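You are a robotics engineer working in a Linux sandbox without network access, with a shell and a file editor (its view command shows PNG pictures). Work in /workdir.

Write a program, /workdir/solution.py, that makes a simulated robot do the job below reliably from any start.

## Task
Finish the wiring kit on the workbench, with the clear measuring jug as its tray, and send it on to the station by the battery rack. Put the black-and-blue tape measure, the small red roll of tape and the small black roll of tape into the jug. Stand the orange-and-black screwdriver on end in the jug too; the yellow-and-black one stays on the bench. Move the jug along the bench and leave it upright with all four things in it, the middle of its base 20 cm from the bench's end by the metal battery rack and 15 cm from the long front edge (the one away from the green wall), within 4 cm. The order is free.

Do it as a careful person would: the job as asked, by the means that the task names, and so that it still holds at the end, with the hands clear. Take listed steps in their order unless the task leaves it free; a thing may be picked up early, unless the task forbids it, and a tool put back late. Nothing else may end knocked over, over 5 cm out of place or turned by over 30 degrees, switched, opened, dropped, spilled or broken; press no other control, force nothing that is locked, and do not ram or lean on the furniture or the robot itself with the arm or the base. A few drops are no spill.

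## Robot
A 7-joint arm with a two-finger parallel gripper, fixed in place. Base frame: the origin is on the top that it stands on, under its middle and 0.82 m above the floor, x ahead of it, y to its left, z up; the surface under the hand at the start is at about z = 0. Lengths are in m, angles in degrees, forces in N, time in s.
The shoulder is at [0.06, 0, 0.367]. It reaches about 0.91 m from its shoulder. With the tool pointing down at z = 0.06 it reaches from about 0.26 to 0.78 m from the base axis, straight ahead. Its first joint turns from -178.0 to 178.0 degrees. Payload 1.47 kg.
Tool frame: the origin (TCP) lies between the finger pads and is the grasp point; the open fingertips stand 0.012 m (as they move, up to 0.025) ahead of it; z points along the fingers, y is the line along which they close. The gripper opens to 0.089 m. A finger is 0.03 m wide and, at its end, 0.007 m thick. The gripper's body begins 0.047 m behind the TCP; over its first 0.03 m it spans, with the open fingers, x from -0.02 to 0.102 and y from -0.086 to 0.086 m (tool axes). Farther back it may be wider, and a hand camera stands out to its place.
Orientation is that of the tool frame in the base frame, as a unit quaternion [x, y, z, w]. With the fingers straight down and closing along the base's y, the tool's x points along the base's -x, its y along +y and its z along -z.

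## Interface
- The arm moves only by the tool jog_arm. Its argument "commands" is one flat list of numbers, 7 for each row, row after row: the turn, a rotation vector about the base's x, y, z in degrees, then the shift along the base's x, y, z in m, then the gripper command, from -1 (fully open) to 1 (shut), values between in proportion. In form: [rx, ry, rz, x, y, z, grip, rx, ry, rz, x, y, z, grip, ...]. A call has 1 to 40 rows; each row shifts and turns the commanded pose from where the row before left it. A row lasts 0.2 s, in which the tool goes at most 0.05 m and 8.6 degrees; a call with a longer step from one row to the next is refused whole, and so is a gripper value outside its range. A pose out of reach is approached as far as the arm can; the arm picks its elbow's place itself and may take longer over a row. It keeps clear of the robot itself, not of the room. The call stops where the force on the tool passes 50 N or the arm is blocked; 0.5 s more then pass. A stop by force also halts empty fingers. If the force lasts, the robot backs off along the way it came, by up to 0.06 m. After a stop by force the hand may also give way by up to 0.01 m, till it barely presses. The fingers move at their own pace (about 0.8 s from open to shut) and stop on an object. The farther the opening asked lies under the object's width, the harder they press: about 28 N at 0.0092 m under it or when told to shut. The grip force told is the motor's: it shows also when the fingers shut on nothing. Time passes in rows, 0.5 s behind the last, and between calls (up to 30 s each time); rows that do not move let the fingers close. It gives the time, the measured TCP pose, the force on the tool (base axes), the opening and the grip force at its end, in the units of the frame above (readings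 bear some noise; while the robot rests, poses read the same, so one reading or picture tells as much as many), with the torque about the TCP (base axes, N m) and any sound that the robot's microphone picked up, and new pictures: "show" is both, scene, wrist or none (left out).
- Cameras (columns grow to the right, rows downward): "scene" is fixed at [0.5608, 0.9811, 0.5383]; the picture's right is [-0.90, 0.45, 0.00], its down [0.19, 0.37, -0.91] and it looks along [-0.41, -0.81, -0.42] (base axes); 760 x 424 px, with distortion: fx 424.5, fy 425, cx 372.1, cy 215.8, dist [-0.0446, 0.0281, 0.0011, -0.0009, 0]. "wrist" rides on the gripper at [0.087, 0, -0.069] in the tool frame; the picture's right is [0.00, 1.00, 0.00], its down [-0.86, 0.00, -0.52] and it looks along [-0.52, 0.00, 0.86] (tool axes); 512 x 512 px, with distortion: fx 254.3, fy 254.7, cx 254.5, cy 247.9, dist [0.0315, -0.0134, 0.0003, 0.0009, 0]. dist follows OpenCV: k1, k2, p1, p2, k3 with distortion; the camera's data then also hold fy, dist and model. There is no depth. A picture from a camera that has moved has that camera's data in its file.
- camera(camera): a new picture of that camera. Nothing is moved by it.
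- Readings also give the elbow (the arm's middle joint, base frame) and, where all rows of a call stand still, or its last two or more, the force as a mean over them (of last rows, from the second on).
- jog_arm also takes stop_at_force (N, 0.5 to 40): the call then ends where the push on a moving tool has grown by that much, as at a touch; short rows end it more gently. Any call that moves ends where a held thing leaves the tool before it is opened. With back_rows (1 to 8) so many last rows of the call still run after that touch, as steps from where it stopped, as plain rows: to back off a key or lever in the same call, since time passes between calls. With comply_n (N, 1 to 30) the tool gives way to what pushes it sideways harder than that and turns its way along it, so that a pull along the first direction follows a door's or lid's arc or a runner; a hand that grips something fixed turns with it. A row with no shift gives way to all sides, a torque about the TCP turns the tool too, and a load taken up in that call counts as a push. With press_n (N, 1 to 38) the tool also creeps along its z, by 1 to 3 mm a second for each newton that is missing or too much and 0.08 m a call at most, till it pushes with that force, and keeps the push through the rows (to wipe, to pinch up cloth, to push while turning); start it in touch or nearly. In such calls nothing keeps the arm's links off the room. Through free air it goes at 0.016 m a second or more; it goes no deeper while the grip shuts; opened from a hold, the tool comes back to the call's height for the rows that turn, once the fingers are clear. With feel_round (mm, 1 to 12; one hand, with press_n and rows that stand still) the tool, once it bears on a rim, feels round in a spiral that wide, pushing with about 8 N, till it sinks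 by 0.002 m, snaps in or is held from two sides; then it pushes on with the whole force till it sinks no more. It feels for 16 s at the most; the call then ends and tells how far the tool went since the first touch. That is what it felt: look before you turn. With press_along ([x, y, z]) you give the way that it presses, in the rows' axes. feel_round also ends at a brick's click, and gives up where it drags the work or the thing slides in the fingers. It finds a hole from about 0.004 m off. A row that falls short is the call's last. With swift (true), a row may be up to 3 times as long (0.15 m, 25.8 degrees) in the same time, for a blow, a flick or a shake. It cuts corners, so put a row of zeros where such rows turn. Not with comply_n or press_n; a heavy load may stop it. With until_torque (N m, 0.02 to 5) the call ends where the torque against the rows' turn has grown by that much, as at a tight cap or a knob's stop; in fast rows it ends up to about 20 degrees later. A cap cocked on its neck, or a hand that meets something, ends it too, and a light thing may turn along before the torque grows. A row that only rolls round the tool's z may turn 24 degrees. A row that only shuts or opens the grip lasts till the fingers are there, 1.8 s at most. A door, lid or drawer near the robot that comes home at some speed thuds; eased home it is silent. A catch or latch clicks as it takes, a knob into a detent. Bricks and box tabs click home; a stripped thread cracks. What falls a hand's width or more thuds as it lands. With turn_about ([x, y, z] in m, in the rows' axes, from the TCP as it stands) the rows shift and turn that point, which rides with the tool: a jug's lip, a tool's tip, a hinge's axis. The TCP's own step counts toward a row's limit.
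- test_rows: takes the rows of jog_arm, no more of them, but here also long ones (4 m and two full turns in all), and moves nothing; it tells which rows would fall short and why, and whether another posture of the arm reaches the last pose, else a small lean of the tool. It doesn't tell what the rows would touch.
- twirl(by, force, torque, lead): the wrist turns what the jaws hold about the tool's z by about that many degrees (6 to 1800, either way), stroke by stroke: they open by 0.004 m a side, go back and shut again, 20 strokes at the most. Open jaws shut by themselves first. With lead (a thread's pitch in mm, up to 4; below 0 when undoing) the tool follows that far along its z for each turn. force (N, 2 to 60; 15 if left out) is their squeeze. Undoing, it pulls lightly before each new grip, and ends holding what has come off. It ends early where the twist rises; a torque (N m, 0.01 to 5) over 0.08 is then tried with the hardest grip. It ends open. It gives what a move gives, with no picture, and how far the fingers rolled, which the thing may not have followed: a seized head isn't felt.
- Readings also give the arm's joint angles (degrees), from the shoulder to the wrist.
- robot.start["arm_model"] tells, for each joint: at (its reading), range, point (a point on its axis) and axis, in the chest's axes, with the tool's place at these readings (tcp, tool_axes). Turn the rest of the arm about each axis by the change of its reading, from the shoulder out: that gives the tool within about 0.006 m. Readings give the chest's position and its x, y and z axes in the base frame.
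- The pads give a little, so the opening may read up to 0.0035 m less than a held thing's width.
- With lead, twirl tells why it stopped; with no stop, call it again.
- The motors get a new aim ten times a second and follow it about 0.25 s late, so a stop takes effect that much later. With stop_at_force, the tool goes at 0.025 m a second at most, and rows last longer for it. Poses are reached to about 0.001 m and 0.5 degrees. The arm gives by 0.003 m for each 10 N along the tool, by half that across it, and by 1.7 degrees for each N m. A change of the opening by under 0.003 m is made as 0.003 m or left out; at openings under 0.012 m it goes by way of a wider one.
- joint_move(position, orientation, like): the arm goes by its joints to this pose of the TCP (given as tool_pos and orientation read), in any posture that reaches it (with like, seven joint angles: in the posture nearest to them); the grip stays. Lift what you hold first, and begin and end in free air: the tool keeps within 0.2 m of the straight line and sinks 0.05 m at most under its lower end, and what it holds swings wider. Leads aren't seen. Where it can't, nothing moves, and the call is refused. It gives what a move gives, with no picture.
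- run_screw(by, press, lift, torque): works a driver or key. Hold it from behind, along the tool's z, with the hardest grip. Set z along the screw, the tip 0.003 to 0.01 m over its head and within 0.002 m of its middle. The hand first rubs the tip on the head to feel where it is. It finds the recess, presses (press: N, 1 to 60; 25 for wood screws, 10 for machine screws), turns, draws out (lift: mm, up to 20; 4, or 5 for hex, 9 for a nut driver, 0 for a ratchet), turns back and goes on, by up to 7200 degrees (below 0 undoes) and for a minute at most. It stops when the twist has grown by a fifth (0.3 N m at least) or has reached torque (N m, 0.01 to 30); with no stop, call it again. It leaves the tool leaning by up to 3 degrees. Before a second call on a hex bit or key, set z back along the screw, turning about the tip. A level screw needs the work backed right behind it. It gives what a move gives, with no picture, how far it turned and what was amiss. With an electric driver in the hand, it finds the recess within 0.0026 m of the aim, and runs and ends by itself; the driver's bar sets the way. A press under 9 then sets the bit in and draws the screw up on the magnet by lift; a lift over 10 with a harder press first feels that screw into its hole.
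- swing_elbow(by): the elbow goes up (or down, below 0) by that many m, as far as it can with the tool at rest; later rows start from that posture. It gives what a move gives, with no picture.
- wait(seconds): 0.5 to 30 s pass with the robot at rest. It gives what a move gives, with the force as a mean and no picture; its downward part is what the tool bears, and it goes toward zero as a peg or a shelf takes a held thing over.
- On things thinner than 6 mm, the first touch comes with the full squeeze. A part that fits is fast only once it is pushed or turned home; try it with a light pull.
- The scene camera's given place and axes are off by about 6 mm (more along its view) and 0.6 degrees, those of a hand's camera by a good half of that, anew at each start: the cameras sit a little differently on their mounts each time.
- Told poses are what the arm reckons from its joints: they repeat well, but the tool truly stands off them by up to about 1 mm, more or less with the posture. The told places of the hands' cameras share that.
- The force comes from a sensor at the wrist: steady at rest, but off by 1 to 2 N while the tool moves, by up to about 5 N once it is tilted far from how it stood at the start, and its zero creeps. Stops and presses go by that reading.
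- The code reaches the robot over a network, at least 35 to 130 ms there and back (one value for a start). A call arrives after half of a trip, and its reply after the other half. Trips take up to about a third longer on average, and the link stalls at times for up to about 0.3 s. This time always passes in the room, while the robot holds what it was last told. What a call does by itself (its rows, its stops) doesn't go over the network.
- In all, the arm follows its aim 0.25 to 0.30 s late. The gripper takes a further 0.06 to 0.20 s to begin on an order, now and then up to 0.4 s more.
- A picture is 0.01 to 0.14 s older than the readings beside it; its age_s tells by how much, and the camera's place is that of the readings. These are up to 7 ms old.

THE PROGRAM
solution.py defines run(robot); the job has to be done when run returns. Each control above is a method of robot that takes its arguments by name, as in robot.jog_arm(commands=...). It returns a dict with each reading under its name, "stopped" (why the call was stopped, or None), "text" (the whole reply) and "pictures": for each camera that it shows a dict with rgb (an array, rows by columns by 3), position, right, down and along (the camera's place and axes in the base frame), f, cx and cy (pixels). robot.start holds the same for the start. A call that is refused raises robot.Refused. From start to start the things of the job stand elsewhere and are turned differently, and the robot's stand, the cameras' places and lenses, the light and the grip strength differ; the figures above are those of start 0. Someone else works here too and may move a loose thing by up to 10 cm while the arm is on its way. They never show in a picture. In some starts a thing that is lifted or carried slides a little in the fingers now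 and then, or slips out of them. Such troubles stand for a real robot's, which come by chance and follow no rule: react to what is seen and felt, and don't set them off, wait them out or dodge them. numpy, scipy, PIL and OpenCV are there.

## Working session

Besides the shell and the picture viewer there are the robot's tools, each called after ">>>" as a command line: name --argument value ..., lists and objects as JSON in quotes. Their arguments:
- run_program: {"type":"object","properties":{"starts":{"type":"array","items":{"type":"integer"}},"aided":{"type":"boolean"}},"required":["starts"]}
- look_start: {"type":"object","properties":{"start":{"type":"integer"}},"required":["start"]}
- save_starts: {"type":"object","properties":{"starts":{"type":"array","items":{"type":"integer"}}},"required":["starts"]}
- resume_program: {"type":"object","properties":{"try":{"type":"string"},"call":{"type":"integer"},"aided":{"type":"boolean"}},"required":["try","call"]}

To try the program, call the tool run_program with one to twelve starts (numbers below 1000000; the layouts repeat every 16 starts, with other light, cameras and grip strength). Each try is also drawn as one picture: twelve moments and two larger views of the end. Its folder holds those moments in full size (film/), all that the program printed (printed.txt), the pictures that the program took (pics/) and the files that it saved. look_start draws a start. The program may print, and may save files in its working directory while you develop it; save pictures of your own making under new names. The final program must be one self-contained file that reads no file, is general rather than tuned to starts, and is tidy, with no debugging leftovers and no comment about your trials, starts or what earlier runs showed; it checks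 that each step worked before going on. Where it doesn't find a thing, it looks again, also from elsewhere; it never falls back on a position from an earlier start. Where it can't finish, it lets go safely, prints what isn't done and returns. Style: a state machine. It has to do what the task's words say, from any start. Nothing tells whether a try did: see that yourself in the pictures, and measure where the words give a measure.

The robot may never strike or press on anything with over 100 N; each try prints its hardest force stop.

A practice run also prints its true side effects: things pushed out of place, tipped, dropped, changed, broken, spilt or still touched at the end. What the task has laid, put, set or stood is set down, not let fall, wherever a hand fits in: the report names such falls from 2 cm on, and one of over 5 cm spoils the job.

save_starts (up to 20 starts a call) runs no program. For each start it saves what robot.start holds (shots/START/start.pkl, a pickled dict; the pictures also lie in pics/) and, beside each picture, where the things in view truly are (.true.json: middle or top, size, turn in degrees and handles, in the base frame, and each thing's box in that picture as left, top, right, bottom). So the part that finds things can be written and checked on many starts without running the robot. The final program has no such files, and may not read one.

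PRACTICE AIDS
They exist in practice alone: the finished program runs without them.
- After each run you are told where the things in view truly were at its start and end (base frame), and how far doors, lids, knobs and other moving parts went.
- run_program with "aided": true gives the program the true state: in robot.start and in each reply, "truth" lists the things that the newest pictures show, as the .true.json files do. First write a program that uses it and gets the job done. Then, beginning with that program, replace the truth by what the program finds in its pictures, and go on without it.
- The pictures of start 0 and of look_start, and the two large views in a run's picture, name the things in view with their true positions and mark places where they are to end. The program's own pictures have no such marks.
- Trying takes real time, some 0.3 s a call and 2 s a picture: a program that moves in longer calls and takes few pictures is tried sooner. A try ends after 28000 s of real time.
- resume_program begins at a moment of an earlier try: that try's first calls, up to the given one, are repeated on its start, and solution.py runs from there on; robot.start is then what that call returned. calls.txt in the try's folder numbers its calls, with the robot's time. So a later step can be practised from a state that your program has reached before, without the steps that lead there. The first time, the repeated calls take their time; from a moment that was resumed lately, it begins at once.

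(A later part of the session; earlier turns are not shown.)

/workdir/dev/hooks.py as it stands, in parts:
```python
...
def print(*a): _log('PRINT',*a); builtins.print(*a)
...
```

```bash
cd /workdir; sed -n 330,800p solution.py
```

```text
    nearest = a + share * (b - a)
    if norm(nearest) < min(0.24, norm(a) - 0.01, norm(b) - 0.01):
        via = way[0] + share * (way[1] - way[0])
        via[:2] = SHOULDER[:2] + 0.25 * heading(bearing(nearest) if nearest[0] > 0.05 else 0)
        way.insert(1, via)
    return way + [goal]


def strain(pose):
    """How awkward a pose is for the arm: 0 is easy, from about 3 on it is hardly reached."""
    flange = pose[:3] - 0.247 * rotation(pose).as_matrix()[:, 2] - SHOULDER
    span = np.hypot(norm(flange[:2]) - 0.076, flange[2])
    twist = abs(pose[3] - azimuth(pose))
    return (max(0, 0.19 - span) / 0.025 + max(0, span - 0.615) / 0.015
            + max(0, twist - 120) / 25 + twist / 400)


def backed_off(pose, distance):
    return np.r_[to_base(pose, np.array([[0, 0, -distance]]))[0], pose[3:]]


# ---------------------------------------------------------------- seeing

CELL = 0.002
GOOD_MATCH = {JUG: 0.43, RED: 0.5, BLACK: 0.5, MEASURE: 0.55, DRIVER: 0.55}
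WEAK_MATCH = 0.35
GRID = np.stack(np.meshgrid(np.arange(-0.12, 0.56, CELL), np.arange(-0.80, 0.96, CELL),
                            indexing="ij"), -1)


def cell_of(xy):
    return (np.asarray(xy)[..., :2] - GRID[0, 0]) / CELL


def sample(image, rows_and_columns):
    return ndimage.map_coordinates(image, np.moveaxis(rows_and_columns, -1, 0), order=1,
                                   mode="nearest")


def ramp(value, start, end):
    return np.clip((value - start) / (end - start), 0, 1)


def largest_part(mask):
    labels, _ = ndimage.label(mask)
    return mask & (labels == np.argmax(np.bincount(labels.flat, mask.flat)))


def beyond(points, corners):
    """How far 2-D points lie outside the convex outline of corners (below 0 inside)."""
    hull = cv2.convexHull(corners.astype(np.float32))[:, 0]
    edges = np.roll(hull, -1, 0) - hull
    normals = edges[:, ::-1] * [1, -1] / np.maximum(norm(edges), 1e-9)[:, None]
    return (points @ normals.T - (hull * normals).sum(1)).max(-1)


def outline_mask(shape, corners, margin):
    """The convex outline of corners (rows and columns), grown by margin, as a picture."""
    mask = np.zeros(shape, np.uint8)
    hull = cv2.convexHull(np.clip(corners[:, ::-1], -5e3, 5e3).round().astype(np.int32))
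    cv2.fillConvexPoly(mask, hull, 1)
    cv2.polylines(mask, [hull], True, 1, 2 * margin + 1)
    return mask > 0


def pixels_of(picture, rays):
    """Rows and columns at which the camera sees things that lie along rays from it."""
    depth = np.maximum(rays @ picture["along"], 1e-3)
    x, y = rays @ picture["right"] / depth, rays @ picture["down"] / depth
    k1, k2, p1, p2, k3 = picture["dist"]
    r2 = np.minimum(x * x + y * y, 2.5)
    scale = 1 + r2 * (k1 + r2 * (k2 + r2 * k3)) + 2 * np.clip(p1 * y + p2 * x, -0.01, 0.01)
    return np.stack([picture["cy"] + picture["fy"] * (y * scale + p1 * r2),
                     picture["cx"] + picture["f"] * (x * scale + p2 * r2)], -1)


def mount_error(pictures, pose, gap):
    """How far the camera sits off its told place (tool axes), from where it sees the fingertips.

    The pictures have different backgrounds, so only the fingers are dark in all of them.
    """
    last = pictures[-1]
    bright = cv2.blur(np.max([picture["rgb"][..., 0] for picture in pictures], 0), (3, 3))
    tips = np.array([[0.0128, side * (gap / 2 + 0.0051), fingertip(gap)] for side in (-1, 1)])

    def expected(error):
        return pixels_of(last, to_base(pose, tips - error) - last["position"])

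    found = []
    for row, column in expected(0).astype(int):
        top, left = row - 35, column - 45
        patch = bright[top:row + 45, left:column + 45]
        limit = (np.percentile(patch, 12) + np.percentile(patch[:25], 25)) / 2
        rows, columns = np.nonzero(largest_part(ndimage.binary_opening(patch < limit,
                                                                       np.ones((5, 5)))))
        if not len(rows):
            return np.zeros(3)
        found.append([top + rows.min(), left + columns[rows < rows.min() + 6].mean()])
    fit = optimize.least_squares(lambda error: (expected(error) - found).ravel(), np.zeros(3),
                                 x_scale=0.001)
    return fit.x if norm(fit.x) < 0.02 and np.abs(fit.fun).max() < 3 else np.zeros(3)


class View:
    """A picture of the hand's camera, laid out on GRID as if all in it lay flat on the bench."""

    def __init__(self, picture, pose, gap, load, mount):
        self.picture, self.pose = picture, pose
        self.eye = picture["position"] + rotation(pose).apply(mount)
        rgb = picture["rgb"].astype(np.float32)
        self.logs = np.log(cv2.GaussianBlur(rgb, (0, 0), max(0.6, 0.2 / self.eye[2])) + 4)
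        finger = finger_points(gap)
        parts = [finger, finger * [1, -1, 1]] + ([load.points] if load else [])
        self.clear = np.zeros(rgb.shape[:2], np.float32)
        self.clear[2:-90, 2:-2] = 1
        for part in parts:
            self.clear[outline_mask(self.clear.shape, self.project(to_base(pose, part)), 4)] = 0
        logs, self.seen = self.plane(0.0)
        self.colours = colours_of(logs, self.seen)

    def project(self, points):
        return pixels_of(self.picture, points - self.eye)

    def shadow(self, points):
        """Where points appear on the bench's plane."""
        rays = points - self.eye
        return self.eye[:2] + rays[..., :2] * self.eye[2] / np.maximum(-rays[..., 2:], 0.005)

    def covered_by(self, points, margin=0):
        return outline_mask(GRID.shape[:2], cell_of(self.shadow(points)), margin)

    def plane(self, z):
        """The picture's colours on GRID at height z, and where they are really seen."""
        rows, columns = np.moveaxis(self.project(np.dstack([GRID, 0 * GRID[..., 0] + z])), -1, 0)
        logs, clear = (cv2.remap(image, np.float32(columns), np.float32(rows), cv2.INTER_LINEAR)
                       for image in (self.logs, self.clear))
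        steep = norm(GRID - self.eye[:2]) < 0.2 + 0.87 * (self.eye[2] - z)
        return logs, (clear > 0.99) & steep

    def shows(self, thing):
        """Whether the thing would be seen well if it were there."""
        return sample(self.seen * 1.0, cell_of(self.shadow(outline_points(thing)))).mean() > 0.75


def colours_of(logs, seen):
    """Maps (0 to 1) of the things' colours, judged against the wood to be free of the light."""
    red, green, blue = np.moveaxis(logs, -1, 0)
    tones = np.stack([red - green, green - blue, logs.mean(-1)], -1)
    wood = tones[seen & (tones[..., :2].min(-1) > 0.09) & (tones[..., 0] < 0.55)]
    if len(wood) < 200:
        wood = np.array([[0.28, 0.28, 4.6]])
    warmth = wood[:, 0] + wood[:, 1]
    wood = wood[(warmth >= np.percentile(warmth, 30)) & (warmth <= np.percentile(warmth, 90))]
    redder, yellower, lighter = np.moveaxis(tones - np.median(wood, 0), -1, 0)
    glare = np.clip(lighter, -0.1, 0.6)
    glow = redder + 0.25 * glare
    grey = ramp(glow + yellower + 0.15 * glare, -0.14, -0.26)
    maps = {
        "red": ramp(glow, 0.20, 0.42) * ramp(yellower, 0.02, -0.08),
        "orange": ramp(glow, 0.05, 0.11) * ramp(yellower + 0.15 * glare, -0.06, 0.0)
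        * ramp(lighter, -1.0, -0.6),
        "blue": ramp(yellower, -0.42, -0.58) * ramp(redder, -0.24, -0.34),
        "black": np.maximum(grey * ramp(lighter, 0.1, -0.2), ramp(lighter, -1.2, -1.5))}
    maps["case"] = np.maximum(maps["black"], maps["blue"])
    yellow = ramp(yellower - redder, 0.15, 0.3)
    maps["other"] = np.max([grey, yellow, *maps.values()], 0)
    return {name: np.float32(image * seen) for name, image in maps.items()}


# ---- rolls, tape measure and screwdriver: coloured solids are matched to the colour maps

def rod(start, end, radius):
    """A stretch of the lying screwdriver, measured from its tip."""
    ring = circle(radius, 0, 12)[:, [2, 0, 1]] + [0, 0, DRIVER_RADIUS - 0.0005]
    return np.vstack([ring + [DRIVER_LENGTH / 2 - place, 0, 0] for place in (start, end)])


def solids(thing):
    """The thing's convex parts as (colour, points, whether it is a hole), in the base frame."""
    length, width, height = extent(thing)
    if thing.kind == DRIVER:
        parts = [("orange", np.vstack([rod(0.189, 0.199, 0.015), rod(0.199, 0.205, 0.010)])),
                 ("black", np.vstack([rod(0.128, 0.155, 0.012), rod(0.155, 0.184, 0.016)])),
                 ("orange", rod(0.104, 0.124, 0.012)), ("other", rod(0.002, 0.100, 0.003))]
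        return [(colour, placed(points, thing.xy, thing.yaw), False) for colour, points in parts]
    colour = {RED: "red", BLACK: "black", MEASURE: "case"}[thing.kind]
    disc = circle(1.0, 0, 20)
    if thing.kind == MEASURE:
        disc = np.sign(disc) * np.abs(disc) ** np.where(disc[:, 1:2] > 0, 0.9, 0.2) * [0.92, 1, 0]
    if thing.flat:
        faces = [disc * [length / 2, width / 2, 0] + [0, 0, z] for z in (0, height)]
    else:
        faces = [disc[:, [0, 2, 1]] * [length / 2, 0, height / 2] + [0, y, height / 2]
                 for y in (-width / 2, width / 2)]
    parts = [(np.vstack(faces), False)]
    if thing.kind != MEASURE:
        parts.append((circle(0.0185, height), True))
    return [(colour, placed(points, thing.xy, thing.yaw), hole) for points, hole in parts]


def regions(thing, flatten, cells):
    """Yields (colour, mask over cells, weight): a colour counts for inside, against around."""
    parts = solids(thing)
    distances = np.array([beyond(cells, flatten(points)) for _, points, _ in parts])
    masks = ramp(distances, CELL / 2, -CELL / 2)
    share = 1 / sum(not is_hole for _, _, is_hole in parts)
    for (colour, _, is_hole), mask, distance in zip(parts, masks, distances):
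        if is_hole:
            yield colour, mask, -0.4
        else:
            yield colour, mask * ramp(masks.sum(0) - mask, 1, 0), share
            yield colour, (1 - masks.max(0)) * ramp(distance, 0.009, 0.005), -0.6 * share


def turns_of(thing):
    if thing.kind == DRIVER:
        return range(0, 360, 15)
    if thing.kind == MEASURE:
        return range(0, 360 if thing.flat else 180, 30)
    return (0,)


def peaks(image, count, spacing):
    """Rows and columns of the highest local maxima."""
    tops = np.argwhere(image == ndimage.maximum_filter(image, spacing))
    return tops[np.argsort(-image[tuple(tops.T)])[:count]]


def candidates(view, model):
    """Rough places at which the view looks like the model seen from above."""
    cells = lattice((-0.108, -0.108), (0.108, 0.108), (55, 55)).reshape(55, 55, 2)
    small = {name: cv2.blur(image, (3, 3))[::2, ::2] for name, image in view.colours.items()}
    yaws, scores = turns_of(model), []
    for yaw in yaws:
        kernels = {}
        for colour, mask, weight in regions(replace(model, yaw=yaw), lambda p: p[:, :2], cells):
            kernels[colour] = kernels.get(colour, 0) + weight * mask / mask.sum()
        scores.append(sum(cv2.filter2D(small[name], -1, kernels[name]) for name in kernels))
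    best = np.max(scores, 0)
    parallax = 1 - np.mean([points[:, 2].mean() for _, points, _ in solids(model)]) / view.eye[2]
    if model.kind == MEASURE:
        best *= ramp(cv2.blur(small["blue"], (19, 19)), 0.0, 0.01)
    for row, column in peaks(best, 3, 11):
        if best[row, column] > 0.3:
            xy = view.eye[:2] + (GRID[2 * row, 2 * column] - view.eye[:2]) * parallax
            yield replace(model, xy=xy, yaw=yaws[np.argmax([s[row, column] for s in scores])])


def refined(guess, score_of, turns):
    """The thing near guess that scores best."""
    def moved(step):
        return replace(guess, xy=guess.xy + 0.005 * step[:2], yaw=guess.yaw + 8 * step[2:].sum())

    steps = np.eye(4, 3, -1) if turns else np.eye(3, 2, -1)
    fit = optimize.minimize(
        lambda step: -score_of(moved(step)), steps[0], method="Nelder-Mead",
        options={"initial_simplex": steps, "xatol": 0.05, "fatol": 0.002, "maxfev": 120})
    return replace(moved(fit.x), score=-fit.fun)


def fit_solid(view, guess):
    """The best match near guess; all but the screwdriver are tried in every turn."""
    yaws = () if guess.kind == DRIVER else turns_of(guess)
    variants = [guess] + [replace(guess, yaw=yaw) for yaw in yaws]
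    near = view.covered_by(np.vstack([outline_points(thing) for thing in variants]), 14)
    stride = 1 + np.count_nonzero(near) // 6000
    cells, seen = GRID[near][::stride], view.seen[near][::stride]
    colours = {name: image[near][::stride] for name, image in view.colours.items()}
    if seen.sum() < 100:
        return replace(guess, score=0.0)

    def score_of(thing):
        return sum(weight * (mask @ colours[colour]) / max(mask @ seen, 0.75 * mask.sum(), 10)
                   for colour, mask, weight in regions(thing, view.shadow, cells))

    thing = refined(max(variants, key=score_of), score_of, len(turns_of(guess)) > 1)
    inside = beyond(cells, view.shadow(solids(thing)[0][1])) < 0.003
    blue = colours["blue"] @ inside / (inside.sum() + 1)
    thing.score *= ramp(blue, 0.0, 0.01) if thing.kind == MEASURE else ramp(blue, 0.05, 0.02)
    return thing


# ---- the jug: its rim, foot ring and handle are brighter than their sides in blue light

def rim_line(angles):
    """Points along the jug's rim with its spout, and their outward directions."""
    radius = np.interp(np.abs(angles - 180), [0, 6, 12, 18, 24, 30, 40],
                       [0.0711, 0.0696, 0.0663, 0.0633, 0.0611, 0.0597, 0.0588])
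    outward = np.c_[heading(angles), 0 * angles]
    return radius[:, None] * outward + [0, 0, JUG_HEIGHT], outward


def jug_evidence(view, jug):
    """How well rim, foot ring, handle and spout show, and how much of each is in view."""
    pixel = max(0.001, norm(np.r_[jug.xy, JUG_HEIGHT] - view.eye) / view.picture["f"])
    rim, outward = rim_line(np.arange(0, 360, 6.0))
    spout, ahead = rim_line(np.arange(162, 199, 3.0))
    arch = np.array([[0.066, 0, 0.137], [0.073, 0, 0.137], [0.080, 0, 0.136],
                     [0.087, 0, 0.133], [0.093, 0, 0.127], [0.098, 0, 0.115]])
    lines = ((rim, outward, 0, 2.6 * pixel), (circle(0.047, 0.003, 40), circle(1, 0, 40), 0, 0.007),
             (arch, np.array([0, 1, 0]), 0.006, 0.015), (spout, ahead, 0, 2.6 * pixel))
    evidence = []
    for points, across, inner, outer in lines:
        probes = np.array([[points + reach * across, points - reach * across]
                           for reach in (inner, outer)])
        pixels = view.project(placed(probes, jug.xy, jug.yaw))
        on, off = sample(view.logs[..., 2], pixels)
        clear = sample(view.clear, pixels).min(0)
        evidence.append((np.mean(np.tanh((on - off) / 0.08) * clear), clear.mean()))
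    return np.array(evidence).T


def jug_score(view, jug):
    shown, in_view = jug_evidence(view, jug) @ [0.58, 0.3, 0.12, 0]
    return shown / max(in_view, 0.4)


def jug_candidates(view):
    offsets = lattice((-0.066, -0.066), (0.066, 0.066), (67, 67)).reshape(67, 67, 2)
    radius, total = norm(offsets), 0
    for z, edges in ((JUG_HEIGHT, ((0.061, -1.0), (0.056, 0.6))),
                     (0.003, ((0.051, -0.5), (0.043, 0.5)))):
        logs, seen = view.plane(z)
        slopes = np.array(np.gradient(logs[..., 2])) * cv2.erode(np.uint8(seen), np.ones((3, 3)))
        slopes /= np.hypot(*slopes) + 0.02
        rings = sum(sign * ramp(np.abs(radius - r), 0.003, 0) / r for r, sign in edges) / 4700
        total += sum(cv2.filter2D(slopes[i], -1, rings * offsets[..., i] / (radius + 1e-9))
                     for i in (0, 1))
    total[box_distance(GRID, *PLATE[:, :2]) < 0.04] = 0
    return [Thing(JUG, GRID[row, column]) for row, column in peaks(total, 3, 9)]


def fit_jug(view, guess, known):
    """The handle keeps its known direction unless the view clearly speaks for another."""
    def centred(jug):
        return refined(jug, lambda moved: jug_score(view, moved), False)

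    def merit(yaw):
        shown, in_view = jug_evidence(view, replace(jug, yaw=yaw)) @ [4, 0, 1, 0.7]
        turned = abs(wrap(yaw - known.yaw)) if known and norm(known.xy - jug.xy) < 0.015 else 180
        return shown - 0.3 * in_view - min(turned / 60, 0.4)

    jug = centred(guess)
    return centred(replace(jug, yaw=max(guess.yaw + np.arange(-180, 180, 3), key=merit)))


def lookalikes(thing):
    """The ways in which the thing may rest and yet look much the same from afar."""
    if thing.kind == MEASURE:
        return [replace(thing, flat=flat) for flat in (False, True)]
    if thing.kind == DRIVER:
        about_grip = thing.xy - 0.108 * heading(thing.yaw)
        return [thing, replace(thing, xy=about_grip, yaw=thing.yaw + 180)]
    return [thing]


def find(view, kind, known):
    """The thing as the view shows it, or None. Where it was before, a weaker match will do."""
    rests = (False, True) if kind == MEASURE else (True,)

    def best_fit(guesses):
        fits = [fit_jug(view, guess, known) if kind == JUG else fit_solid(view, guess)
                for guess in guesses]
        return max(fits, key=lambda thing: thing.score, default=Thing(kind, np.zeros(2)))

    there = best_fit(lookalikes(known) if known else [])
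    if there.score > GOOD_MATCH[kind]:
        return there
    anywhere = best_fit(jug_candidates(view) if kind == JUG else
                        [guess for flat in rests
                         for guess in candidates(view, Thing(kind, np.zeros(2), flat=flat))])
    if anywhere.score > max(GOOD_MATCH[kind], there.score + 0.08):
        return anywhere
    return there if there.score > WEAK_MATCH else None


# ---- what is in the jug and in the hand

def in_jug(view, jug, *colours):
    """Where the colours show through the jug's mouth, without thin lines."""
    at = np.r_[jug.xy, 0]
    pile = view.covered_by(at + np.vstack([circle(JUG_BASE - 0.004, z) for z in (0, 0.10)]))
    mouth = view.covered_by(at + circle(JUG_RIM, JUG_HEIGHT))
    coloured = np.max([view.colours[name] for name in colours], 0) > 0.5
    return ndimage.binary_opening(coloured & pile & mouth, np.ones((3, 3)))


def shows_in_jug(view, jug, kind):
    colour, least = {RED: ("red", 3e-4), BLACK: ("black", 1e-3), MEASURE: ("blue", 5e-5)}[kind]
    return in_jug(view, jug, colour).sum() * CELL ** 2 > least


def room_at_wall(view, jug, angles):
    """For each direction, how far the jug's contents are from a shaft that stands by the wall."""
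    distance = ndimage.distance_transform_edt(~in_jug(view, jug, "case", "red")) * CELL
    spots = np.c_[jug.xy + SHAFT_SPOT * heading(angles), 0 * angles]
    return np.min([sample(distance, cell_of(view.shadow(spots + [0, 0, z]))) * (1 - z / view.eye[2])
                   for z in (0.02, 0.04, 0.07, 0.10)], 0)


def find_standing(view, jug):
    """The screwdriver standing in the jug, or None: its butt looms large above the rim."""
    above = view.covered_by(np.r_[jug.xy, 0] + circle(0.10, 0.19))
    butt = largest_part(ndimage.binary_opening((view.colours["orange"] > 0.5) & above,
                                               np.ones((5, 5))))
    scale = 1 - 0.19 / view.eye[2]
    if butt.sum() * (CELL * scale) ** 2 < 3.5e-4:
        return None
    return Thing(DRIVER, view.eye[:2] + (GRID[butt].mean(0) - view.eye[:2]) * scale, flat=False)


def rim_shows(view, jug):
    """Whether the stretch of the rim that is in view beside the hand lies where it should."""
    steps = lattice((-0.006, -0.006), (0.006, 0.006), (7, 7))
    evidence = [jug_evidence(view, replace(jug, xy=jug.xy + step))[:, 0] for step in steps]
    return any(shown > 0.3 * max(in_view, 0.2) for shown, in_view in evidence)


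def sits_straight(view, load):
    """Whether the held screwdriver's tip is still where it was, by the ends of its black grip."""
    def pixel_at(from_tip, height, sag=0.0):
        own = np.array([DRIVER_LENGTH / 2 - from_tip, 0, height])
        held = to_tool(load.pose, placed(own, load.thing.xy, load.thing.yaw))
        return view.project(to_base(view.pose, np.array([held[0], 0, held[2] + sag])))[0]

    def sag_at(row, *place):
        sags = np.linspace(0.03, -0.03, 13)
        return np.interp(row, [pixel_at(*place, sag)[0] for sag in sags], sags)

    (first, column), (last, _) = np.int32([pixel_at(0.203, 0.02), pixel_at(0.104, 0.027)])
    strip = view.logs[max(first, 0):last + 8, column - 12:column + 13]
    warmth = np.median(strip[..., 0] - strip[..., 2], 1)
    rows = first + np.flatnonzero(largest_part(warmth < np.percentile(warmth, 80) - 0.4))
    if len(rows) < 10:
        return False
    butt, collar = sag_at(rows[0] - 1, 0.187, 0.0328), sag_at(rows[-1], 0.135, 0.028)
    tip = collar + (collar - butt) * 0.135 / (0.187 - 0.135)
    return abs(tip) < 0.02 and abs(collar - butt) < 0.007


class Bench:
    """A map of where the bench's top is bare wood, and its corner by the battery rack."""

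    def __init__(self):
        self.bare = np.zeros(GRID.shape[:2], np.float32)
        self.distance = np.ones_like(self.bare)
        self.corner = self.axes = None

    def note(self, view, things):
        """Bare wood counts toward 1 and all else toward -1, but for the things of the job."""
        seen = view.seen.copy()
        for thing in things:
            seen &= ~view.covered_by(outline_points(thing), 3)
        weight = seen * np.where(self.bare == 0, 1.0, 0.5)
        self.bare += weight * (1 - 2 * view.colours["other"] - self.bare)
        clutter = ndimage.binary_opening(self.bare < -0.2, np.ones((2, 2)))
        if self.corner is not None:
            clutter &= self.from_corner(GRID).max(-1) < -0.008
        self.distance = CELL * (ndimage.distance_transform_edt(~clutter)
                                - ndimage.distance_transform_edt(clutter))

    def find_corner(self):
        """The front edge faces away from the robot, and the rack's end is to the robot's left."""
        offsets = lattice((-0.24, -0.24, 0), (0.24, 0.24, 0), (241, 241, 1)).reshape(241, 241, 3)
        best = 0.6
        for yaw in range(-10, 11):
            along = unplaced(offsets, (0, 0), yaw)[..., :2]
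            outside = along.max(-1)
            kernel = -np.sign(outside) * (np.abs(outside) < 0.02) * (along.min(-1) > -0.2)
            scores = cv2.filter2D(self.bare, -1, kernel / np.abs(kernel).sum(),
                                  borderType=cv2.BORDER_CONSTANT)
```

```bash
cd /workdir; sed -n 800,1110p solution.py
```

```text
                                  borderType=cv2.BORDER_CONSTANT)
            if scores.max() > best:
                best, self.axes = scores.max(), heading([yaw, yaw + 90])
                self.corner = GRID[np.unravel_index(scores.argmax(), scores.shape)]
        return self.corner is not None

    def from_corner(self, xy):
        return (xy - self.corner) @ self.axes.T

    def inboard(self, xy, margin):
        """The nearest place that is at least margin from the bench's front edge and its end."""
        return self.corner + np.minimum(self.from_corner(xy), -margin) @ self.axes

    def goal(self):
        return self.inboard(self.corner, np.array([FROM_FRONT, FROM_END]))

    def room(self, points):
        """How far the low ones of the points are from whatever else lies on the bench."""
        return sample(self.distance, cell_of(points[points[:, 2] < 0.035])).min(initial=1.0)


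# ---------------------------------------------------------------- ways of taking a thing

@dataclass
class Grasp:
    """A makeshift grasp serves only to lay the thing where a better one is possible."""
    pose: np.ndarray
    opening: float
    width: float
    makeshift: bool = False


@dataclass
class Load:
    """What the hand holds: the thing as it rested, and its outline in the tool frame."""
    thing: Thing
    pose: np.ndarray
    width: float
    points: np.ndarray


def grasp_round(point, angles, opening, width, lowest):
    """A grasp centred on a point, as deep as lets the fingertips stay above the height lowest."""
    pose = np.r_[point, angles]
    tips = to_base(pose, np.vstack([hand_points(opening), hand_points(width)]))
    slope = -rotation(pose).as_matrix()[2, 2]
    return Grasp(unwound(backed_off(pose, (lowest - tips[:, 2].min()) / slope)), opening, width)


def jug_grasps(jug):
    """Pinches of the wall under the rim, between the handle and the spout."""
    for angle, half, side, pitch in product((35, 50, 75, 100, 125), (1, -1), (1, -1),
                                            (0, -15, 15, -28, 28)):
        outward = jug.yaw + half * angle
        pad = jug.xy + (jug_radius(0.128) - 0.001) * heading(outward)
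        pose = pose_at(pad, 0.128, outward + 90 * side, pitch, 3.5 * side)
        yield abs(pitch) / 8 + (angle < 50), Grasp(unwound(backed_off(pose, 0.008)), 0.028, 0.005)


def driver_grasps(driver):
    """Only a grasp near the butt lets the screwdriver be stood in the jug."""
    for_standing = product((0.170, 0.163, 0.178), (180,), (-10, -3), (0,))
    for_moving = product((0.115, 0.14, 0.165), (0, 180), (0, -15, 15, -30, 30), (0, -15, 15))
    for stands, choices in ((True, for_standing), (False, for_moving)):
        for (from_tip, turn, pitch, roll), spare in product(choices, (0.026, 0.014)):
            xy = driver.xy + (DRIVER_LENGTH / 2 - from_tip) * heading(driver.yaw)
            width = np.interp(from_tip, (0.125, 0.165), (0.025, 2 * DRIVER_RADIUS))
            grasp = grasp_round(np.r_[xy, DRIVER_RADIUS], (driver.yaw + turn, pitch, roll),
                                width + spare, width, 0.003)
            cost = abs(from_tip - 0.170) / 0.02 if stands else 4 + abs(from_tip - 0.14) / 0.04
            cost += abs(pitch + 10) / 20 + abs(roll) / 8 + (0.026 - spare) / 0.015
            yield cost, replace(grasp, makeshift=not stands)


def block_grasps(thing):
    """Grasps across a roll or the tape measure; that goes deepest into the jug by its faces."""
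    length, width, height = extent(thing)
    leans = [(pitch, 0) for pitch in (0, -10, 10, -20, 20, -32, 32)]
    leans += list(product((0, -15, 15, -32, 32), (-12, 12)))
    for turn, (pitch, roll) in product(range(0, 360, 90 if thing.kind == MEASURE else 20), leans):
        by_ends = not thing.flat and turn in (90, 270)
        span, depth = (length, 0.048) if by_ends else (width, 0.027)
        lowest = max(0.003, height - depth)
        point = np.r_[thing.xy, (lowest + min(height, lowest + 0.027)) / 2]
        grasp = grasp_round(point, (thing.yaw + turn, pitch, roll), min(FULL_GAP, span + 0.034),
                            span, lowest)
        yield abs(pitch) / 8 + abs(roll) / 4 + 5 * by_ends, replace(grasp, makeshift=by_ends)


def grasps(thing):
    return {JUG: jug_grasps, DRIVER: driver_grasps}.get(thing.kind, block_grasps)(thing)


def has_moved(old, new, tolerance):
    if old.kind == DRIVER:
        grip_shift = old.xy - new.xy - 0.07 * (heading(old.yaw) - heading(new.yaw))
        return norm(grip_shift) > tolerance or abs(wrap(old.yaw - new.yaw)) > 8
    turned = old.kind == MEASURE and abs(wrap(2 * (old.yaw - new.yaw))) > 24
    return turned or old.flat != new.flat or norm(old.xy - new.xy) > tolerance


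def tight(room, wanted):
    """The cost of having less room than wanted."""
    return 3 * max(0.0, 1 - room / wanted)


# ---------------------------------------------------------------- the state machine

class Job:
    """Each state is a method that returns the next state, or None at the end.

    survey -> choose -> reach -> close_in -> grip, and from there back to choose by way of
        stow -> check_stowed                  for the rolls and the tape measure,
        move_jug -> check_jug                 for the jug,
        bring -> aim -> stand -> check_jug    for the screwdriver,
        park                                  after a makeshift grasp.
    A Setback leads to recover, then put_back or find_lost where needed, and on to choose.
    choose -> leave -> report once nothing is left that can be done.
    """
    SURVEY = ((0.30, 0.68), (0.30, 0.36), (0.33, 0.05), (0.28, -0.32))
    SEARCH = ((0.12, 0.60), (0.42, 0.52), (0.30, 0.20), (0.30, -0.14), (0.25, -0.56))
    MOST_SETBACKS = 9

    def __init__(self, robot):
        self.arm = Arm(robot)
        self.bench = Bench()
        self.mount = np.zeros(3)
        self.world = {}
        self.inside = set()
        self.blocked = set()
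        self.setbacks = Counter()
        self.bad_grasps = []
        self.target = self.grasp = self.load = self.wall_room = self.doubted_jug = None
        self.measure_yaw = 0.0

    # ---- looking

    def view(self):
        return View(self.arm.picture(), self.arm.pose, self.arm.gap, self.load, self.mount)

    def study(self, view):
        """Brings the places of the things up to date from a view from above."""
        for kind in [JUG] if self.load else [JUG, *self.loose()]:
            known, jug = self.world.get(kind), self.world.get(JUG)
            found = find(view, kind, known)
            if found and jug and kind != JUG and norm(found.xy - jug.xy) < JUG_BASE:
                found = None
            if known and view.shows(known):
                del self.world[kind]
            if found and (kind not in self.world or found.score > known.score):
                self.world[kind] = found
        self.bench.note(view, self.world.values())
        return view

    def look_at(self, xy):
        self.arm.swing_to(viewpoint(np.asarray(xy)))
        return self.study(self.view())

    def still_there(self, kind, tolerance):
        """Looks for one thing from where the hand is; one that doesn't show is forgotten."""
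        known = self.world.pop(kind)
        found = find(self.view(), kind, known)
        if found:
            self.world[kind] = found
        return found is not None and not has_moved(known, found, tolerance)

    def seek(self, kind):
        """Finds a thing, first where it was last, then all over the bench; ends above it."""
        first = self.world[kind].xy if kind in self.world else self.arm.pose[:2]
        for xy in [first] + sorted(self.SURVEY + self.SEARCH, key=lambda xy: norm(xy - first)):
            view = self.look_at(xy)
            if kind in self.world and norm(self.world[kind].xy - xy) > 0.04:
                view = self.look_at(self.world[kind].xy)
            if kind in self.world:
                return view
        self.setbacks[self.target] += 3
        raise Setback(f"the {kind} is nowhere to be seen")

    # ---- planning

    def clearance(self, way, points, ignore=()):
        cloud = to_base(densify(way, 0.015, 6.0), points).reshape(-1, 3)
        cloud = cloud[cloud[:, 2] < max(0.3, cloud[:, 2].min() + 0.01)]
        others = [thing for kind, thing in self.world.items() if kind not in ignore]
        return min(distance_to_stand(cloud).min(), 1.0,
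                   *(distance_to(thing, cloud).min() for thing in others))

    def cheapest(self, options, points, what):
        """The cheapest (cost, way, ...) that is in reach, and clear up to its last leg."""
        for _, way, *rest in sorted(options, key=lambda option: option[0])[:80]:
            if self.clearance(way[:-1], points) > 0.003 and self.arm.reaches(way):
                return way, *rest
        raise Blocked(f"there is no way to {what}")

    def hand_and_load(self):
        return np.vstack([hand_points(self.load.width), self.load.points])

    def carrying_ways(self, goal, lifts):
        """Yields (cost, way) for the load: low, and not along the bench's edge, if possible."""
        now, rest = self.arm.pose, self.load.pose[2]
        for lift in lifts:
            yield 1 + 20 * lift, route(now, goal, rest + lift)
            inboard = pose_at(self.bench.inboard(now[:2], 0.10), rest + lift, *now[3:])
            if now[2] < rest + 0.01 and norm(inboard[:2] - now[:2]) > 0.01:
                first = at_height(now, rest + min(lift, 0.03))
                yield 20 * lift, [first] + route(inboard, goal, rest + lift)

    def plan_grasp(self, thing):
        now, options = self.arm.pose, []
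        for cost, grasp in grasps(thing):
            cost += strain(grasp.pose) + abs(grasp.pose[3] - now[3]) / 300
            if cost > 17:
                continue
            hand, near = hand_points(grasp.opening), backed_off(grasp.pose, 0.08)
            room = self.clearance([near, grasp.pose], hand, ignore=[thing.kind])
            if room < 0.004:
                continue
            cost += tight(room, 0.03) + tight(self.bench.room(to_base(grasp.pose, hand)), 0.012)
            offsets = [grasp.pose - bad for bad in self.bad_grasps]
            cost += 2 * sum(norm(offset[:2]) < 0.016 and abs(offset[3]) < 25 for offset in offsets)
            options.append((cost + 0.1, route(now, near, SAFE_HEIGHT) + [grasp.pose], grasp))
            if norm(near[:3] - now[:3]) < 0.05:
                options.append((cost, [near, grasp.pose], grasp))
        return self.cheapest(options, hand_points(FULL_GAP), f"take the {thing.kind}")

    def plan_stow(self):
        """The way to the pose at which the hand is deepest in the jug."""
        jug, load, options = self.world[JUG], self.load, []
        hand = hand_points(load.width + 0.007)
        heights = np.arange(0.2, 0.08, -0.003)
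        for yaw, pitch in product(range(0, 360, 20), (0, -10, 10, -20, 20)):
            pose = pose_at((0, 0), 0, yaw, pitch)
            held = to_base(pose, load.points)
            pose = unwound(pose_at(jug.xy - held[:, :2].mean(0), 0, yaw, pitch))
            cloud = to_base(pose, hand) + heights[:, None, None] * [0, 0, 1]
            free = np.minimum(distance_to(jug, cloud), distance_to_stand(cloud)).min(1) > 0.003
            pose[2] = heights[np.argmin(np.r_[free, False]) - 1]
            if not free[0] or pose[2] + held[:, 2].min() > JUG_HEIGHT - 0.015:
                continue
            cost = (strain(pose) + abs(pitch - load.pose[4]) / 8 + pose[2] / 0.01
                    + abs(pose[3] - self.arm.pose[3]) / 200)
            lift = JUG_HEIGHT + 0.03 - held[:, 2].min() - load.pose[2]
            options += [(cost + extra, way) for extra, way in self.carrying_ways(pose, [lift])]
        return self.cheapest(options, self.hand_and_load(), "get into the jug")[0]

    def plan_set_down(self, places):
        """The way to set the load down at one of the places (cost, xy, turn)."""
        load, points, options = self.load, self.hand_and_load(), []
        lifts = (0.025, 0.06, 0.09) if load.thing.kind == JUG else (0.05, 0.12, 0.18)
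        for cost, xy, turn in places:
            spot = placed(np.r_[load.pose[:2] - load.thing.xy, 0], xy, turn)
            pose = unwound(pose_at(spot, *load.pose[2:] + [0, turn, 0, 0]))
            room = self.clearance([pose], points)
            if room < 0.01:
                continue
            cost += strain(pose) + abs(pose[3] - self.arm.pose[3]) / 150 + tight(room, 0.05)
            cost += tight(self.bench.room(to_base(pose, points)), 0.025)
            options += [(cost + extra, way, xy, turn)
                        for extra, way in self.carrying_ways(pose, lifts)]
        return self.cheapest(options, points, f"set the {load.thing.kind} down")

    def parking_places(self):
        """Places on the open bench, off the jug's goal, from which the load is easily taken."""
        load = self.load
        for spot, turn in product(lattice((0.20, -0.40, 0), (0.36, 0.48, 0), (5, 12, 1)),
                                  range(-180, 180, 30)):
            xy = self.bench.inboard(spot[:2], 0.09)
            yaw = load.thing.yaw + turn
            again = unwound(pose_at(xy - 0.07 * heading(yaw), 0.03, yaw + 180))
            if (norm(xy - SHOULDER[:2]) > 0.29 and norm(xy - load.thing.xy) > 0.06
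                    and norm(xy - self.bench.goal()) > 0.22):
                yield strain(again) + 3 * norm(xy - self.arm.pose[:2]), xy, turn

    def plan_standing(self, tried):
        """The way to put the screwdriver's tip on the jug's floor, beside what lies there."""
        jug, load, options = self.world[JUG], self.load, []
        facing, points = azimuth(jug.xy), self.hand_and_load()
        for (angle, free), lean in product(self.wall_room.items(), (0, -8, 8)):
            along, across = heading(angle - facing)
            pose = pose_at((0, 0), 0, facing, 90 + load.pose[4] + lean + 4 * along, 4 * across)
            spot = np.r_[jug.xy + SHAFT_SPOT * heading(angle), JUG_FLOOR]
            pose[:3] = spot - to_base(pose, load.points[-1:])[0]
            room = self.clearance([pose], hand_points(0.055))
            if room < 0.002 or self.clearance([pose], points) < -0.0005:
                continue
            cost = (tight(free, 0.015) + 0.7 * abs(along) + abs(lean) / 8 + tight(room, 0.012) / 3
                    + 3 * sum(abs(wrap(angle - old)) < 40 for old in tried))
            over = pose + [0, 0, JUG_HEIGHT + 0.04, 0, 0, 0]
            options.append((cost, [at_height(self.arm.pose, over[2]), over, pose], angle))
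        return self.cheapest(options, points, "stand the screwdriver in the jug")

    # ---- handling

    def holding(self):
        return self.load is not None and self.arm.gap > max(self.load.width - 0.009, 0.002)

    def check_hold(self):
        self.arm.weight()
        if not self.holding():
            raise Setback(f"the {self.target} slipped out of the fingers")

    def check_seat(self, view):
        if not (self.holding() and sits_straight(view, self.load)):
            raise Setback("the screwdriver has shifted in the fingers")

    def let_go(self, extra):
        self.arm.set_gap(self.load.width + extra)
        self.load = None

    def set_down(self, places):
        arm, thing = self.arm, self.load.thing
```

```bash
cd /workdir; sed -n 1110,1400p solution.py
```

```text
        arm, thing = self.arm, self.load.thing
        way, xy, turn = self.plan_set_down(places)
        resting = arm.pose[2] < self.load.pose[2] + 0.005
        unloaded = arm.weight()
        arm.follow(way[:1], step=0.01)
        if thing.kind == JUG and resting and arm.weight() - unloaded < 0.5:
            raise Setback("the jug didn't come up")
        arm.follow(way[1:-1], step=0.025, turn=4.0)
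        self.check_hold()
        arm.feel(way[-1] - [0, 0, 0.002, 0, 0, 0], 7 if thing.kind == JUG else 4)
        self.let_go(0.016)
        self.world[thing.kind] = replace(thing, xy=xy, yaw=thing.yaw + turn)
        arm.follow([backed_off(arm.pose, 0.05)], step=0.02)

    def loose(self):
        return [kind for kind in (BLACK, RED, MEASURE, DRIVER) if kind not in self.inside]

    def left_to_do(self):
        jug, slack = self.world.get(JUG), 0.028 if DRIVER in self.inside else 0.016
        there = jug and self.bench.corner is not None and norm(jug.xy - self.bench.goal()) < slack
        return self.loose() + [JUG] * (not there)

    def worth_trying(self):
        return [kind for kind in self.left_to_do() if self.setbacks[kind] < self.MOST_SETBACKS]

    # ---- the states

    def survey(self):
        """Looks over the bench for the things, for what else lies there, and for its corner."""
        arm, pictures, poses = self.arm, [], []
        for xy in self.SURVEY:
            arm.swing_to(viewpoint(np.array(xy)))
            pictures.append(arm.picture())
            poses.append(arm.pose)
        first = arm.robot.start["pictures"]["wrist"]
        self.mount = mount_error([first, *pictures], arm.pose, arm.gap)
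        for picture, pose in zip(pictures, poses):
            self.study(View(picture, pose, arm.gap, None, self.mount))
        for xy in self.SEARCH:
            if self.bench.find_corner():
                self.seek(JUG)
                return self.choose
            self.look_at(xy)
        raise Setback("the bench's corner isn't to be seen")

    def choose(self):
        """The screwdriver comes last: standing in the jug, it is in the hand's way."""
        if self.bench.corner is None:
            return self.survey if self.setbacks[None] < 2 else self.leave
        left = self.worth_trying()
        if not left:
            return self.leave
        self.target = min(left, key=lambda kind: (kind == DRIVER, kind in self.blocked,
                                                  self.setbacks[kind] * (kind in self.blocked)))
        if JUG not in self.world:
            self.seek(JUG)
            return self.choose
        return self.reach

    def reach(self):
        """Brings the open fingers round the target, checking on it as they come closer."""
        arm, kind = self.arm, self.target
        self.seek(kind)
        for tolerance in (0.003, 0.004, 0.005, 0.006, 0.007):
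            way, self.grasp = self.plan_grasp(self.world[kind])
            arm.follow(way[:-1])
            arm.set_gap(self.grasp.opening)
            if self.still_there(kind, tolerance):
                return self.close_in
            if kind not in self.world:
                break
        self.bad_grasps.append(self.grasp.pose)
        raise Setback(f"the {kind} isn't where it was")

    def close_in(self):
        """The jug and the screwdriver don't show well between the fingers; the grip tells."""
        kind = self.target
        short = self.arm.feel(self.grasp.pose, 9 if kind == DRIVER else 5)
        if short > (0.008 if kind == DRIVER else 0.005):
            problem = f"the fingers met something on the way to the {kind}"
        elif kind not in (JUG, DRIVER) and not self.still_there(kind, 0.012):
            problem = f"the {kind} isn't between the fingers"
        else:
            return self.grip
        self.bad_grasps.append(self.grasp.pose)
        raise Setback(problem)

    def grip(self):
        arm, kind, grasp = self.arm, self.target, self.grasp
        arm.set_gap(0.0)
        if not 0.85 * grasp.width - 0.002 < arm.gap < grasp.width + 0.012:
            self.bad_grasps.append(grasp.pose)
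            arm.set_gap(grasp.opening)
            raise Setback(f"the fingers missed the {kind}")
        thing = self.world.pop(kind)
        points = to_tool(arm.pose, outline_points(thing))
        if kind != JUG:
            points[:, 1] -= points[:, 1].mean()
        self.load = Load(thing, arm.pose, arm.gap, points)
        if grasp.makeshift:
            return self.park
        return {JUG: self.move_jug, DRIVER: self.bring}.get(kind, self.stow)

    def stow(self):
        """Lowers the load into the jug as far as the hand goes, and lets go."""
        arm = self.arm
        for tolerance in (0.003, 0.003, 0.004, 0.005, 0.005):
            if JUG not in self.world:
                self.seek(JUG)
            way = self.plan_stow()
            arm.follow(way[:-1])
            if not self.still_there(JUG, tolerance):
                continue
            jug = self.world[JUG]
            if arm.feel(way[-1], 3) > 0.002:
                arm.follow([arm.pose + [0, 0, 0.002, 0, 0, 0]])
            self.check_hold()
            sunk = to_base(arm.pose, self.load.points)[:, 2].min() < JUG_HEIGHT - 0.005
            if self.still_there(JUG, 0.015) and sunk:
                if self.target == MEASURE:
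                    turn = arm.pose[3] - self.load.pose[3]
                    self.measure_yaw = self.load.thing.yaw + turn - jug.yaw
                self.let_go(0.007)
                return self.check_stowed
            arm.follow(way[-2:-1])
        raise Setback(f"the {self.target} doesn't go into the jug")

    def check_stowed(self):
        self.inside.add(self.target)
        if not shows_in_jug(self.seek(JUG), self.world[JUG], self.target):
            self.inside.remove(self.target)
            raise Setback(f"the {self.target} isn't to be seen in the jug")
        self.blocked.clear()
        return self.choose

    def park(self):
        """Lays the load where there is room to take it again."""
        self.set_down(self.parking_places())
        self.setbacks[self.target] += 1
        return self.choose

    def move_jug(self):
        """The tape measure is turned to point at the robot: that leaves room at its sides."""
        jug, goal, places = self.load.thing, self.bench.goal(), []
        if DRIVER in self.inside:
            self.world.pop(DRIVER, None)
        for turn in range(-180, 180, 15):
            handle = jug.yaw + turn - azimuth(goal)
            cost = 3 * abs(heading(handle + self.measure_yaw)[1]) + (abs(wrap(handle)) > 140)
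            places.append((cost * (DRIVER not in self.inside), goal, turn))
        try:
            self.set_down(places)
        except Blocked:
            self.set_down(self.parking_places())
        self.setbacks[JUG] += 1
        self.blocked.clear()
        return self.check_jug

    def check_jug(self):
        """Measures where the jug stands, and whether the screwdriver stands in it."""
        view = self.seek(JUG)
        if DRIVER in self.inside:
            standing = find_standing(view, self.world[JUG])
            if standing is None:
                self.inside.remove(DRIVER)
                self.world.pop(DRIVER, None)
                self.target = DRIVER
                raise Setback("the screwdriver doesn't stand in the jug")
            self.world[DRIVER] = standing
        return self.choose

    def bring(self):
        """Carries the screwdriver low over the bench, up to the jug."""
        xy = self.world[JUG].xy if JUG in self.world else self.bench.goal()
        ready = pose_at(xy - 0.2 * heading(azimuth(xy)), 0.15, azimuth(xy), self.load.pose[4])
        way, = self.cheapest(self.carrying_ways(ready, (0.06, 0.12, 0.2)), self.hand_and_load(),
                             "carry the screwdriver")
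        self.arm.follow(way)
        return self.aim

    def aim(self):
        """Looks for room in the jug, then turns the screwdriver tip down, well short of it."""
        view = self.seek(JUG)
        if JUG in self.worth_trying():
            raise Setback("the jug has to be put at its place before the screwdriver goes in")
        self.check_seat(view)
        jug, angles = self.world[JUG], np.arange(0, 360, 15)
        self.wall_room = dict(zip(angles, room_at_wall(view, jug, angles)))
        facing = azimuth(jug.xy)
        self.arm.swing_to(pose_at(jug.xy - 0.15 * heading(facing), RAISED_HEIGHT, facing, 78))
        return self.stand

    def stand(self):
        """Feels for the jug's floor with the screwdriver's tip, and lets go there."""
        arm, jug, tried = self.arm, self.world[JUG], []
        for allowed in (0.010, 0.016, 0.022, 0.028):
            way, angle = self.plan_standing(tried)
            arm.follow(way[:-1])
            self.check_seat(self.view())
            if arm.feel(way[-1] - [0, 0, 0.01, 0, 0, 0], 3) - 0.01 < allowed:
                break
            tried.append(angle)
            arm.follow(way[-2:-1], step=0.02)
        else:
            raise Setback("the screwdriver's tip doesn't get down to the jug's floor")
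        seen_twice = self.doubted_jug and not has_moved(self.doubted_jug, jug, 0.005)
        if not (seen_twice or rim_shows(self.view(), jug)):
            self.doubted_jug = jug
            self.setbacks[DRIVER] += 1
            return self.aim if self.setbacks[DRIVER] < self.MOST_SETBACKS else self.put_back
        self.let_go(0.022)
        self.inside.add(DRIVER)
        arm.follow([backed_off(arm.pose, 0.07)], step=0.02)
        return self.check_jug

    def recover(self):
        """Frees the hand; a thing that slipped out is looked for where it fell."""
        arm = self.arm
        arm.weight()
        if self.holding():
            return self.put_back
        lost, self.load = self.load, None
        if lost:
            arm.set_gap(lost.width + 0.016)
        if arm.pose[2] < 0.12:
            arm.follow([backed_off(arm.pose, 0.06)], step=0.02)
        if not lost:
            return self.choose
        self.look_at(arm.pose[:2])
        return self.choose if self.target in self.world else self.find_lost

    def find_lost(self):
        """What isn't on the bench may have fallen into the jug."""
        view, kind = self.seek(JUG), self.target
        if kind in self.world:
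            return self.choose
        jug = self.world[JUG]
        if find_standing(view, jug) if kind == DRIVER else shows_in_jug(view, jug, kind):
            self.inside.add(kind)
        return self.check_jug

    def put_back(self):
        """Sets the load down again: the jug where it hangs, other things on the open bench."""
        arm, load = self.arm, self.load
        if load.thing.kind == JUG:
            arm.feel(at_height(arm.pose, load.pose[2] - 0.002), 7)
            self.let_go(0.016)
            return self.recover
        if arm.pose[4] > 45:
            arm.swing_to(viewpoint(arm.pose[:2]))
        self.set_down([*self.parking_places(), (3, load.thing.xy, 0)])
        return self.choose

    def leave(self):
        """Lowers whatever is still held until it touches, lets go and takes the hand clear."""
        if self.holding():
            self.arm.feel(at_height(self.arm.pose, self.load.pose[2] - 0.002), 7)
            self.let_go(0.016)
        self.arm.rise()
        return self.report

    def report(self):
        left = self.left_to_do()
        for kind in left:
            print("Not done: the jug isn't at its place." if kind == JUG
                  else f"Not done: the {kind} isn't in the jug.")
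        if not left:
            print("Done: the jug stands at its place with all four things in it.")

    def after(self, state, setback):
        """The state that follows a setback in state."""
        print(f"Setback: {setback}")
        self.setbacks[self.target] += 1
        if isinstance(setback, Blocked):
            self.blocked.add(self.target)
        if state == self.leave:
            return self.report
        return self.leave if self.setbacks[self.target] > self.MOST_SETBACKS + 5 else self.recover


def run(robot):
    job = Job(robot)
    state = job.survey
    while state:
        try:
            state = state()
        except (Setback, robot.Refused) as setback:
            state = job.after(state, setback)
```

```bash
cd /workdir; python - <<'E'
import ast,re,collections
src=open('solution.py').read()
t=ast.parse(src)
names=collections.Counter(re.findall(r'[A-Za-z_][A-Za-z_0-9]*',src))
defs=[n.name for n in ast.walk(t) if isinstance(n,(ast.FunctionDef,ast.ClassDef))]
print('unused defs',[d for d in defs if names[d]<2])
stores={n.id for n in ast.walk(t) if isinstance(n,ast.Name) and isinstance(n.ctx,ast.Store)}
print('unused names',[s for s in stores if names[s]<2])
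attrs={n.attr for n in ast.walk(t) if isinstance(n,ast.Attribute) and isinstance(n.ctx,ast.Store)}
loads={n.attr for n in ast.walk(t) if isinstance(n,ast.Attribute) and isinstance(n.ctx,ast.Load)}
print('unused attrs',attrs-loads)
for f in ast.walk(t):
    if isinstance(f,ast.FunctionDef):
        st={n.id for n in ast.walk(f) if isinstance(n,ast.Name) and isinstance(n.ctx,ast.Store)}|{a.arg for a in f.args.args}
        ld={n.id for n in ast.walk(f) if isinstance(n,ast.Name) and isinstance(n.ctx,ast.Load)}
        u=st-ld-{'_','self'}
        if u: print(f.name,u)
E
grep -n -i -E "truth|open\(|pickle|imwrite|debug|start [0-9]|trial|todo" solution.py; cp solution.py dev/final_v1.py
```

```text
unused defs ['run']
unused names []
unused attrs set()
```

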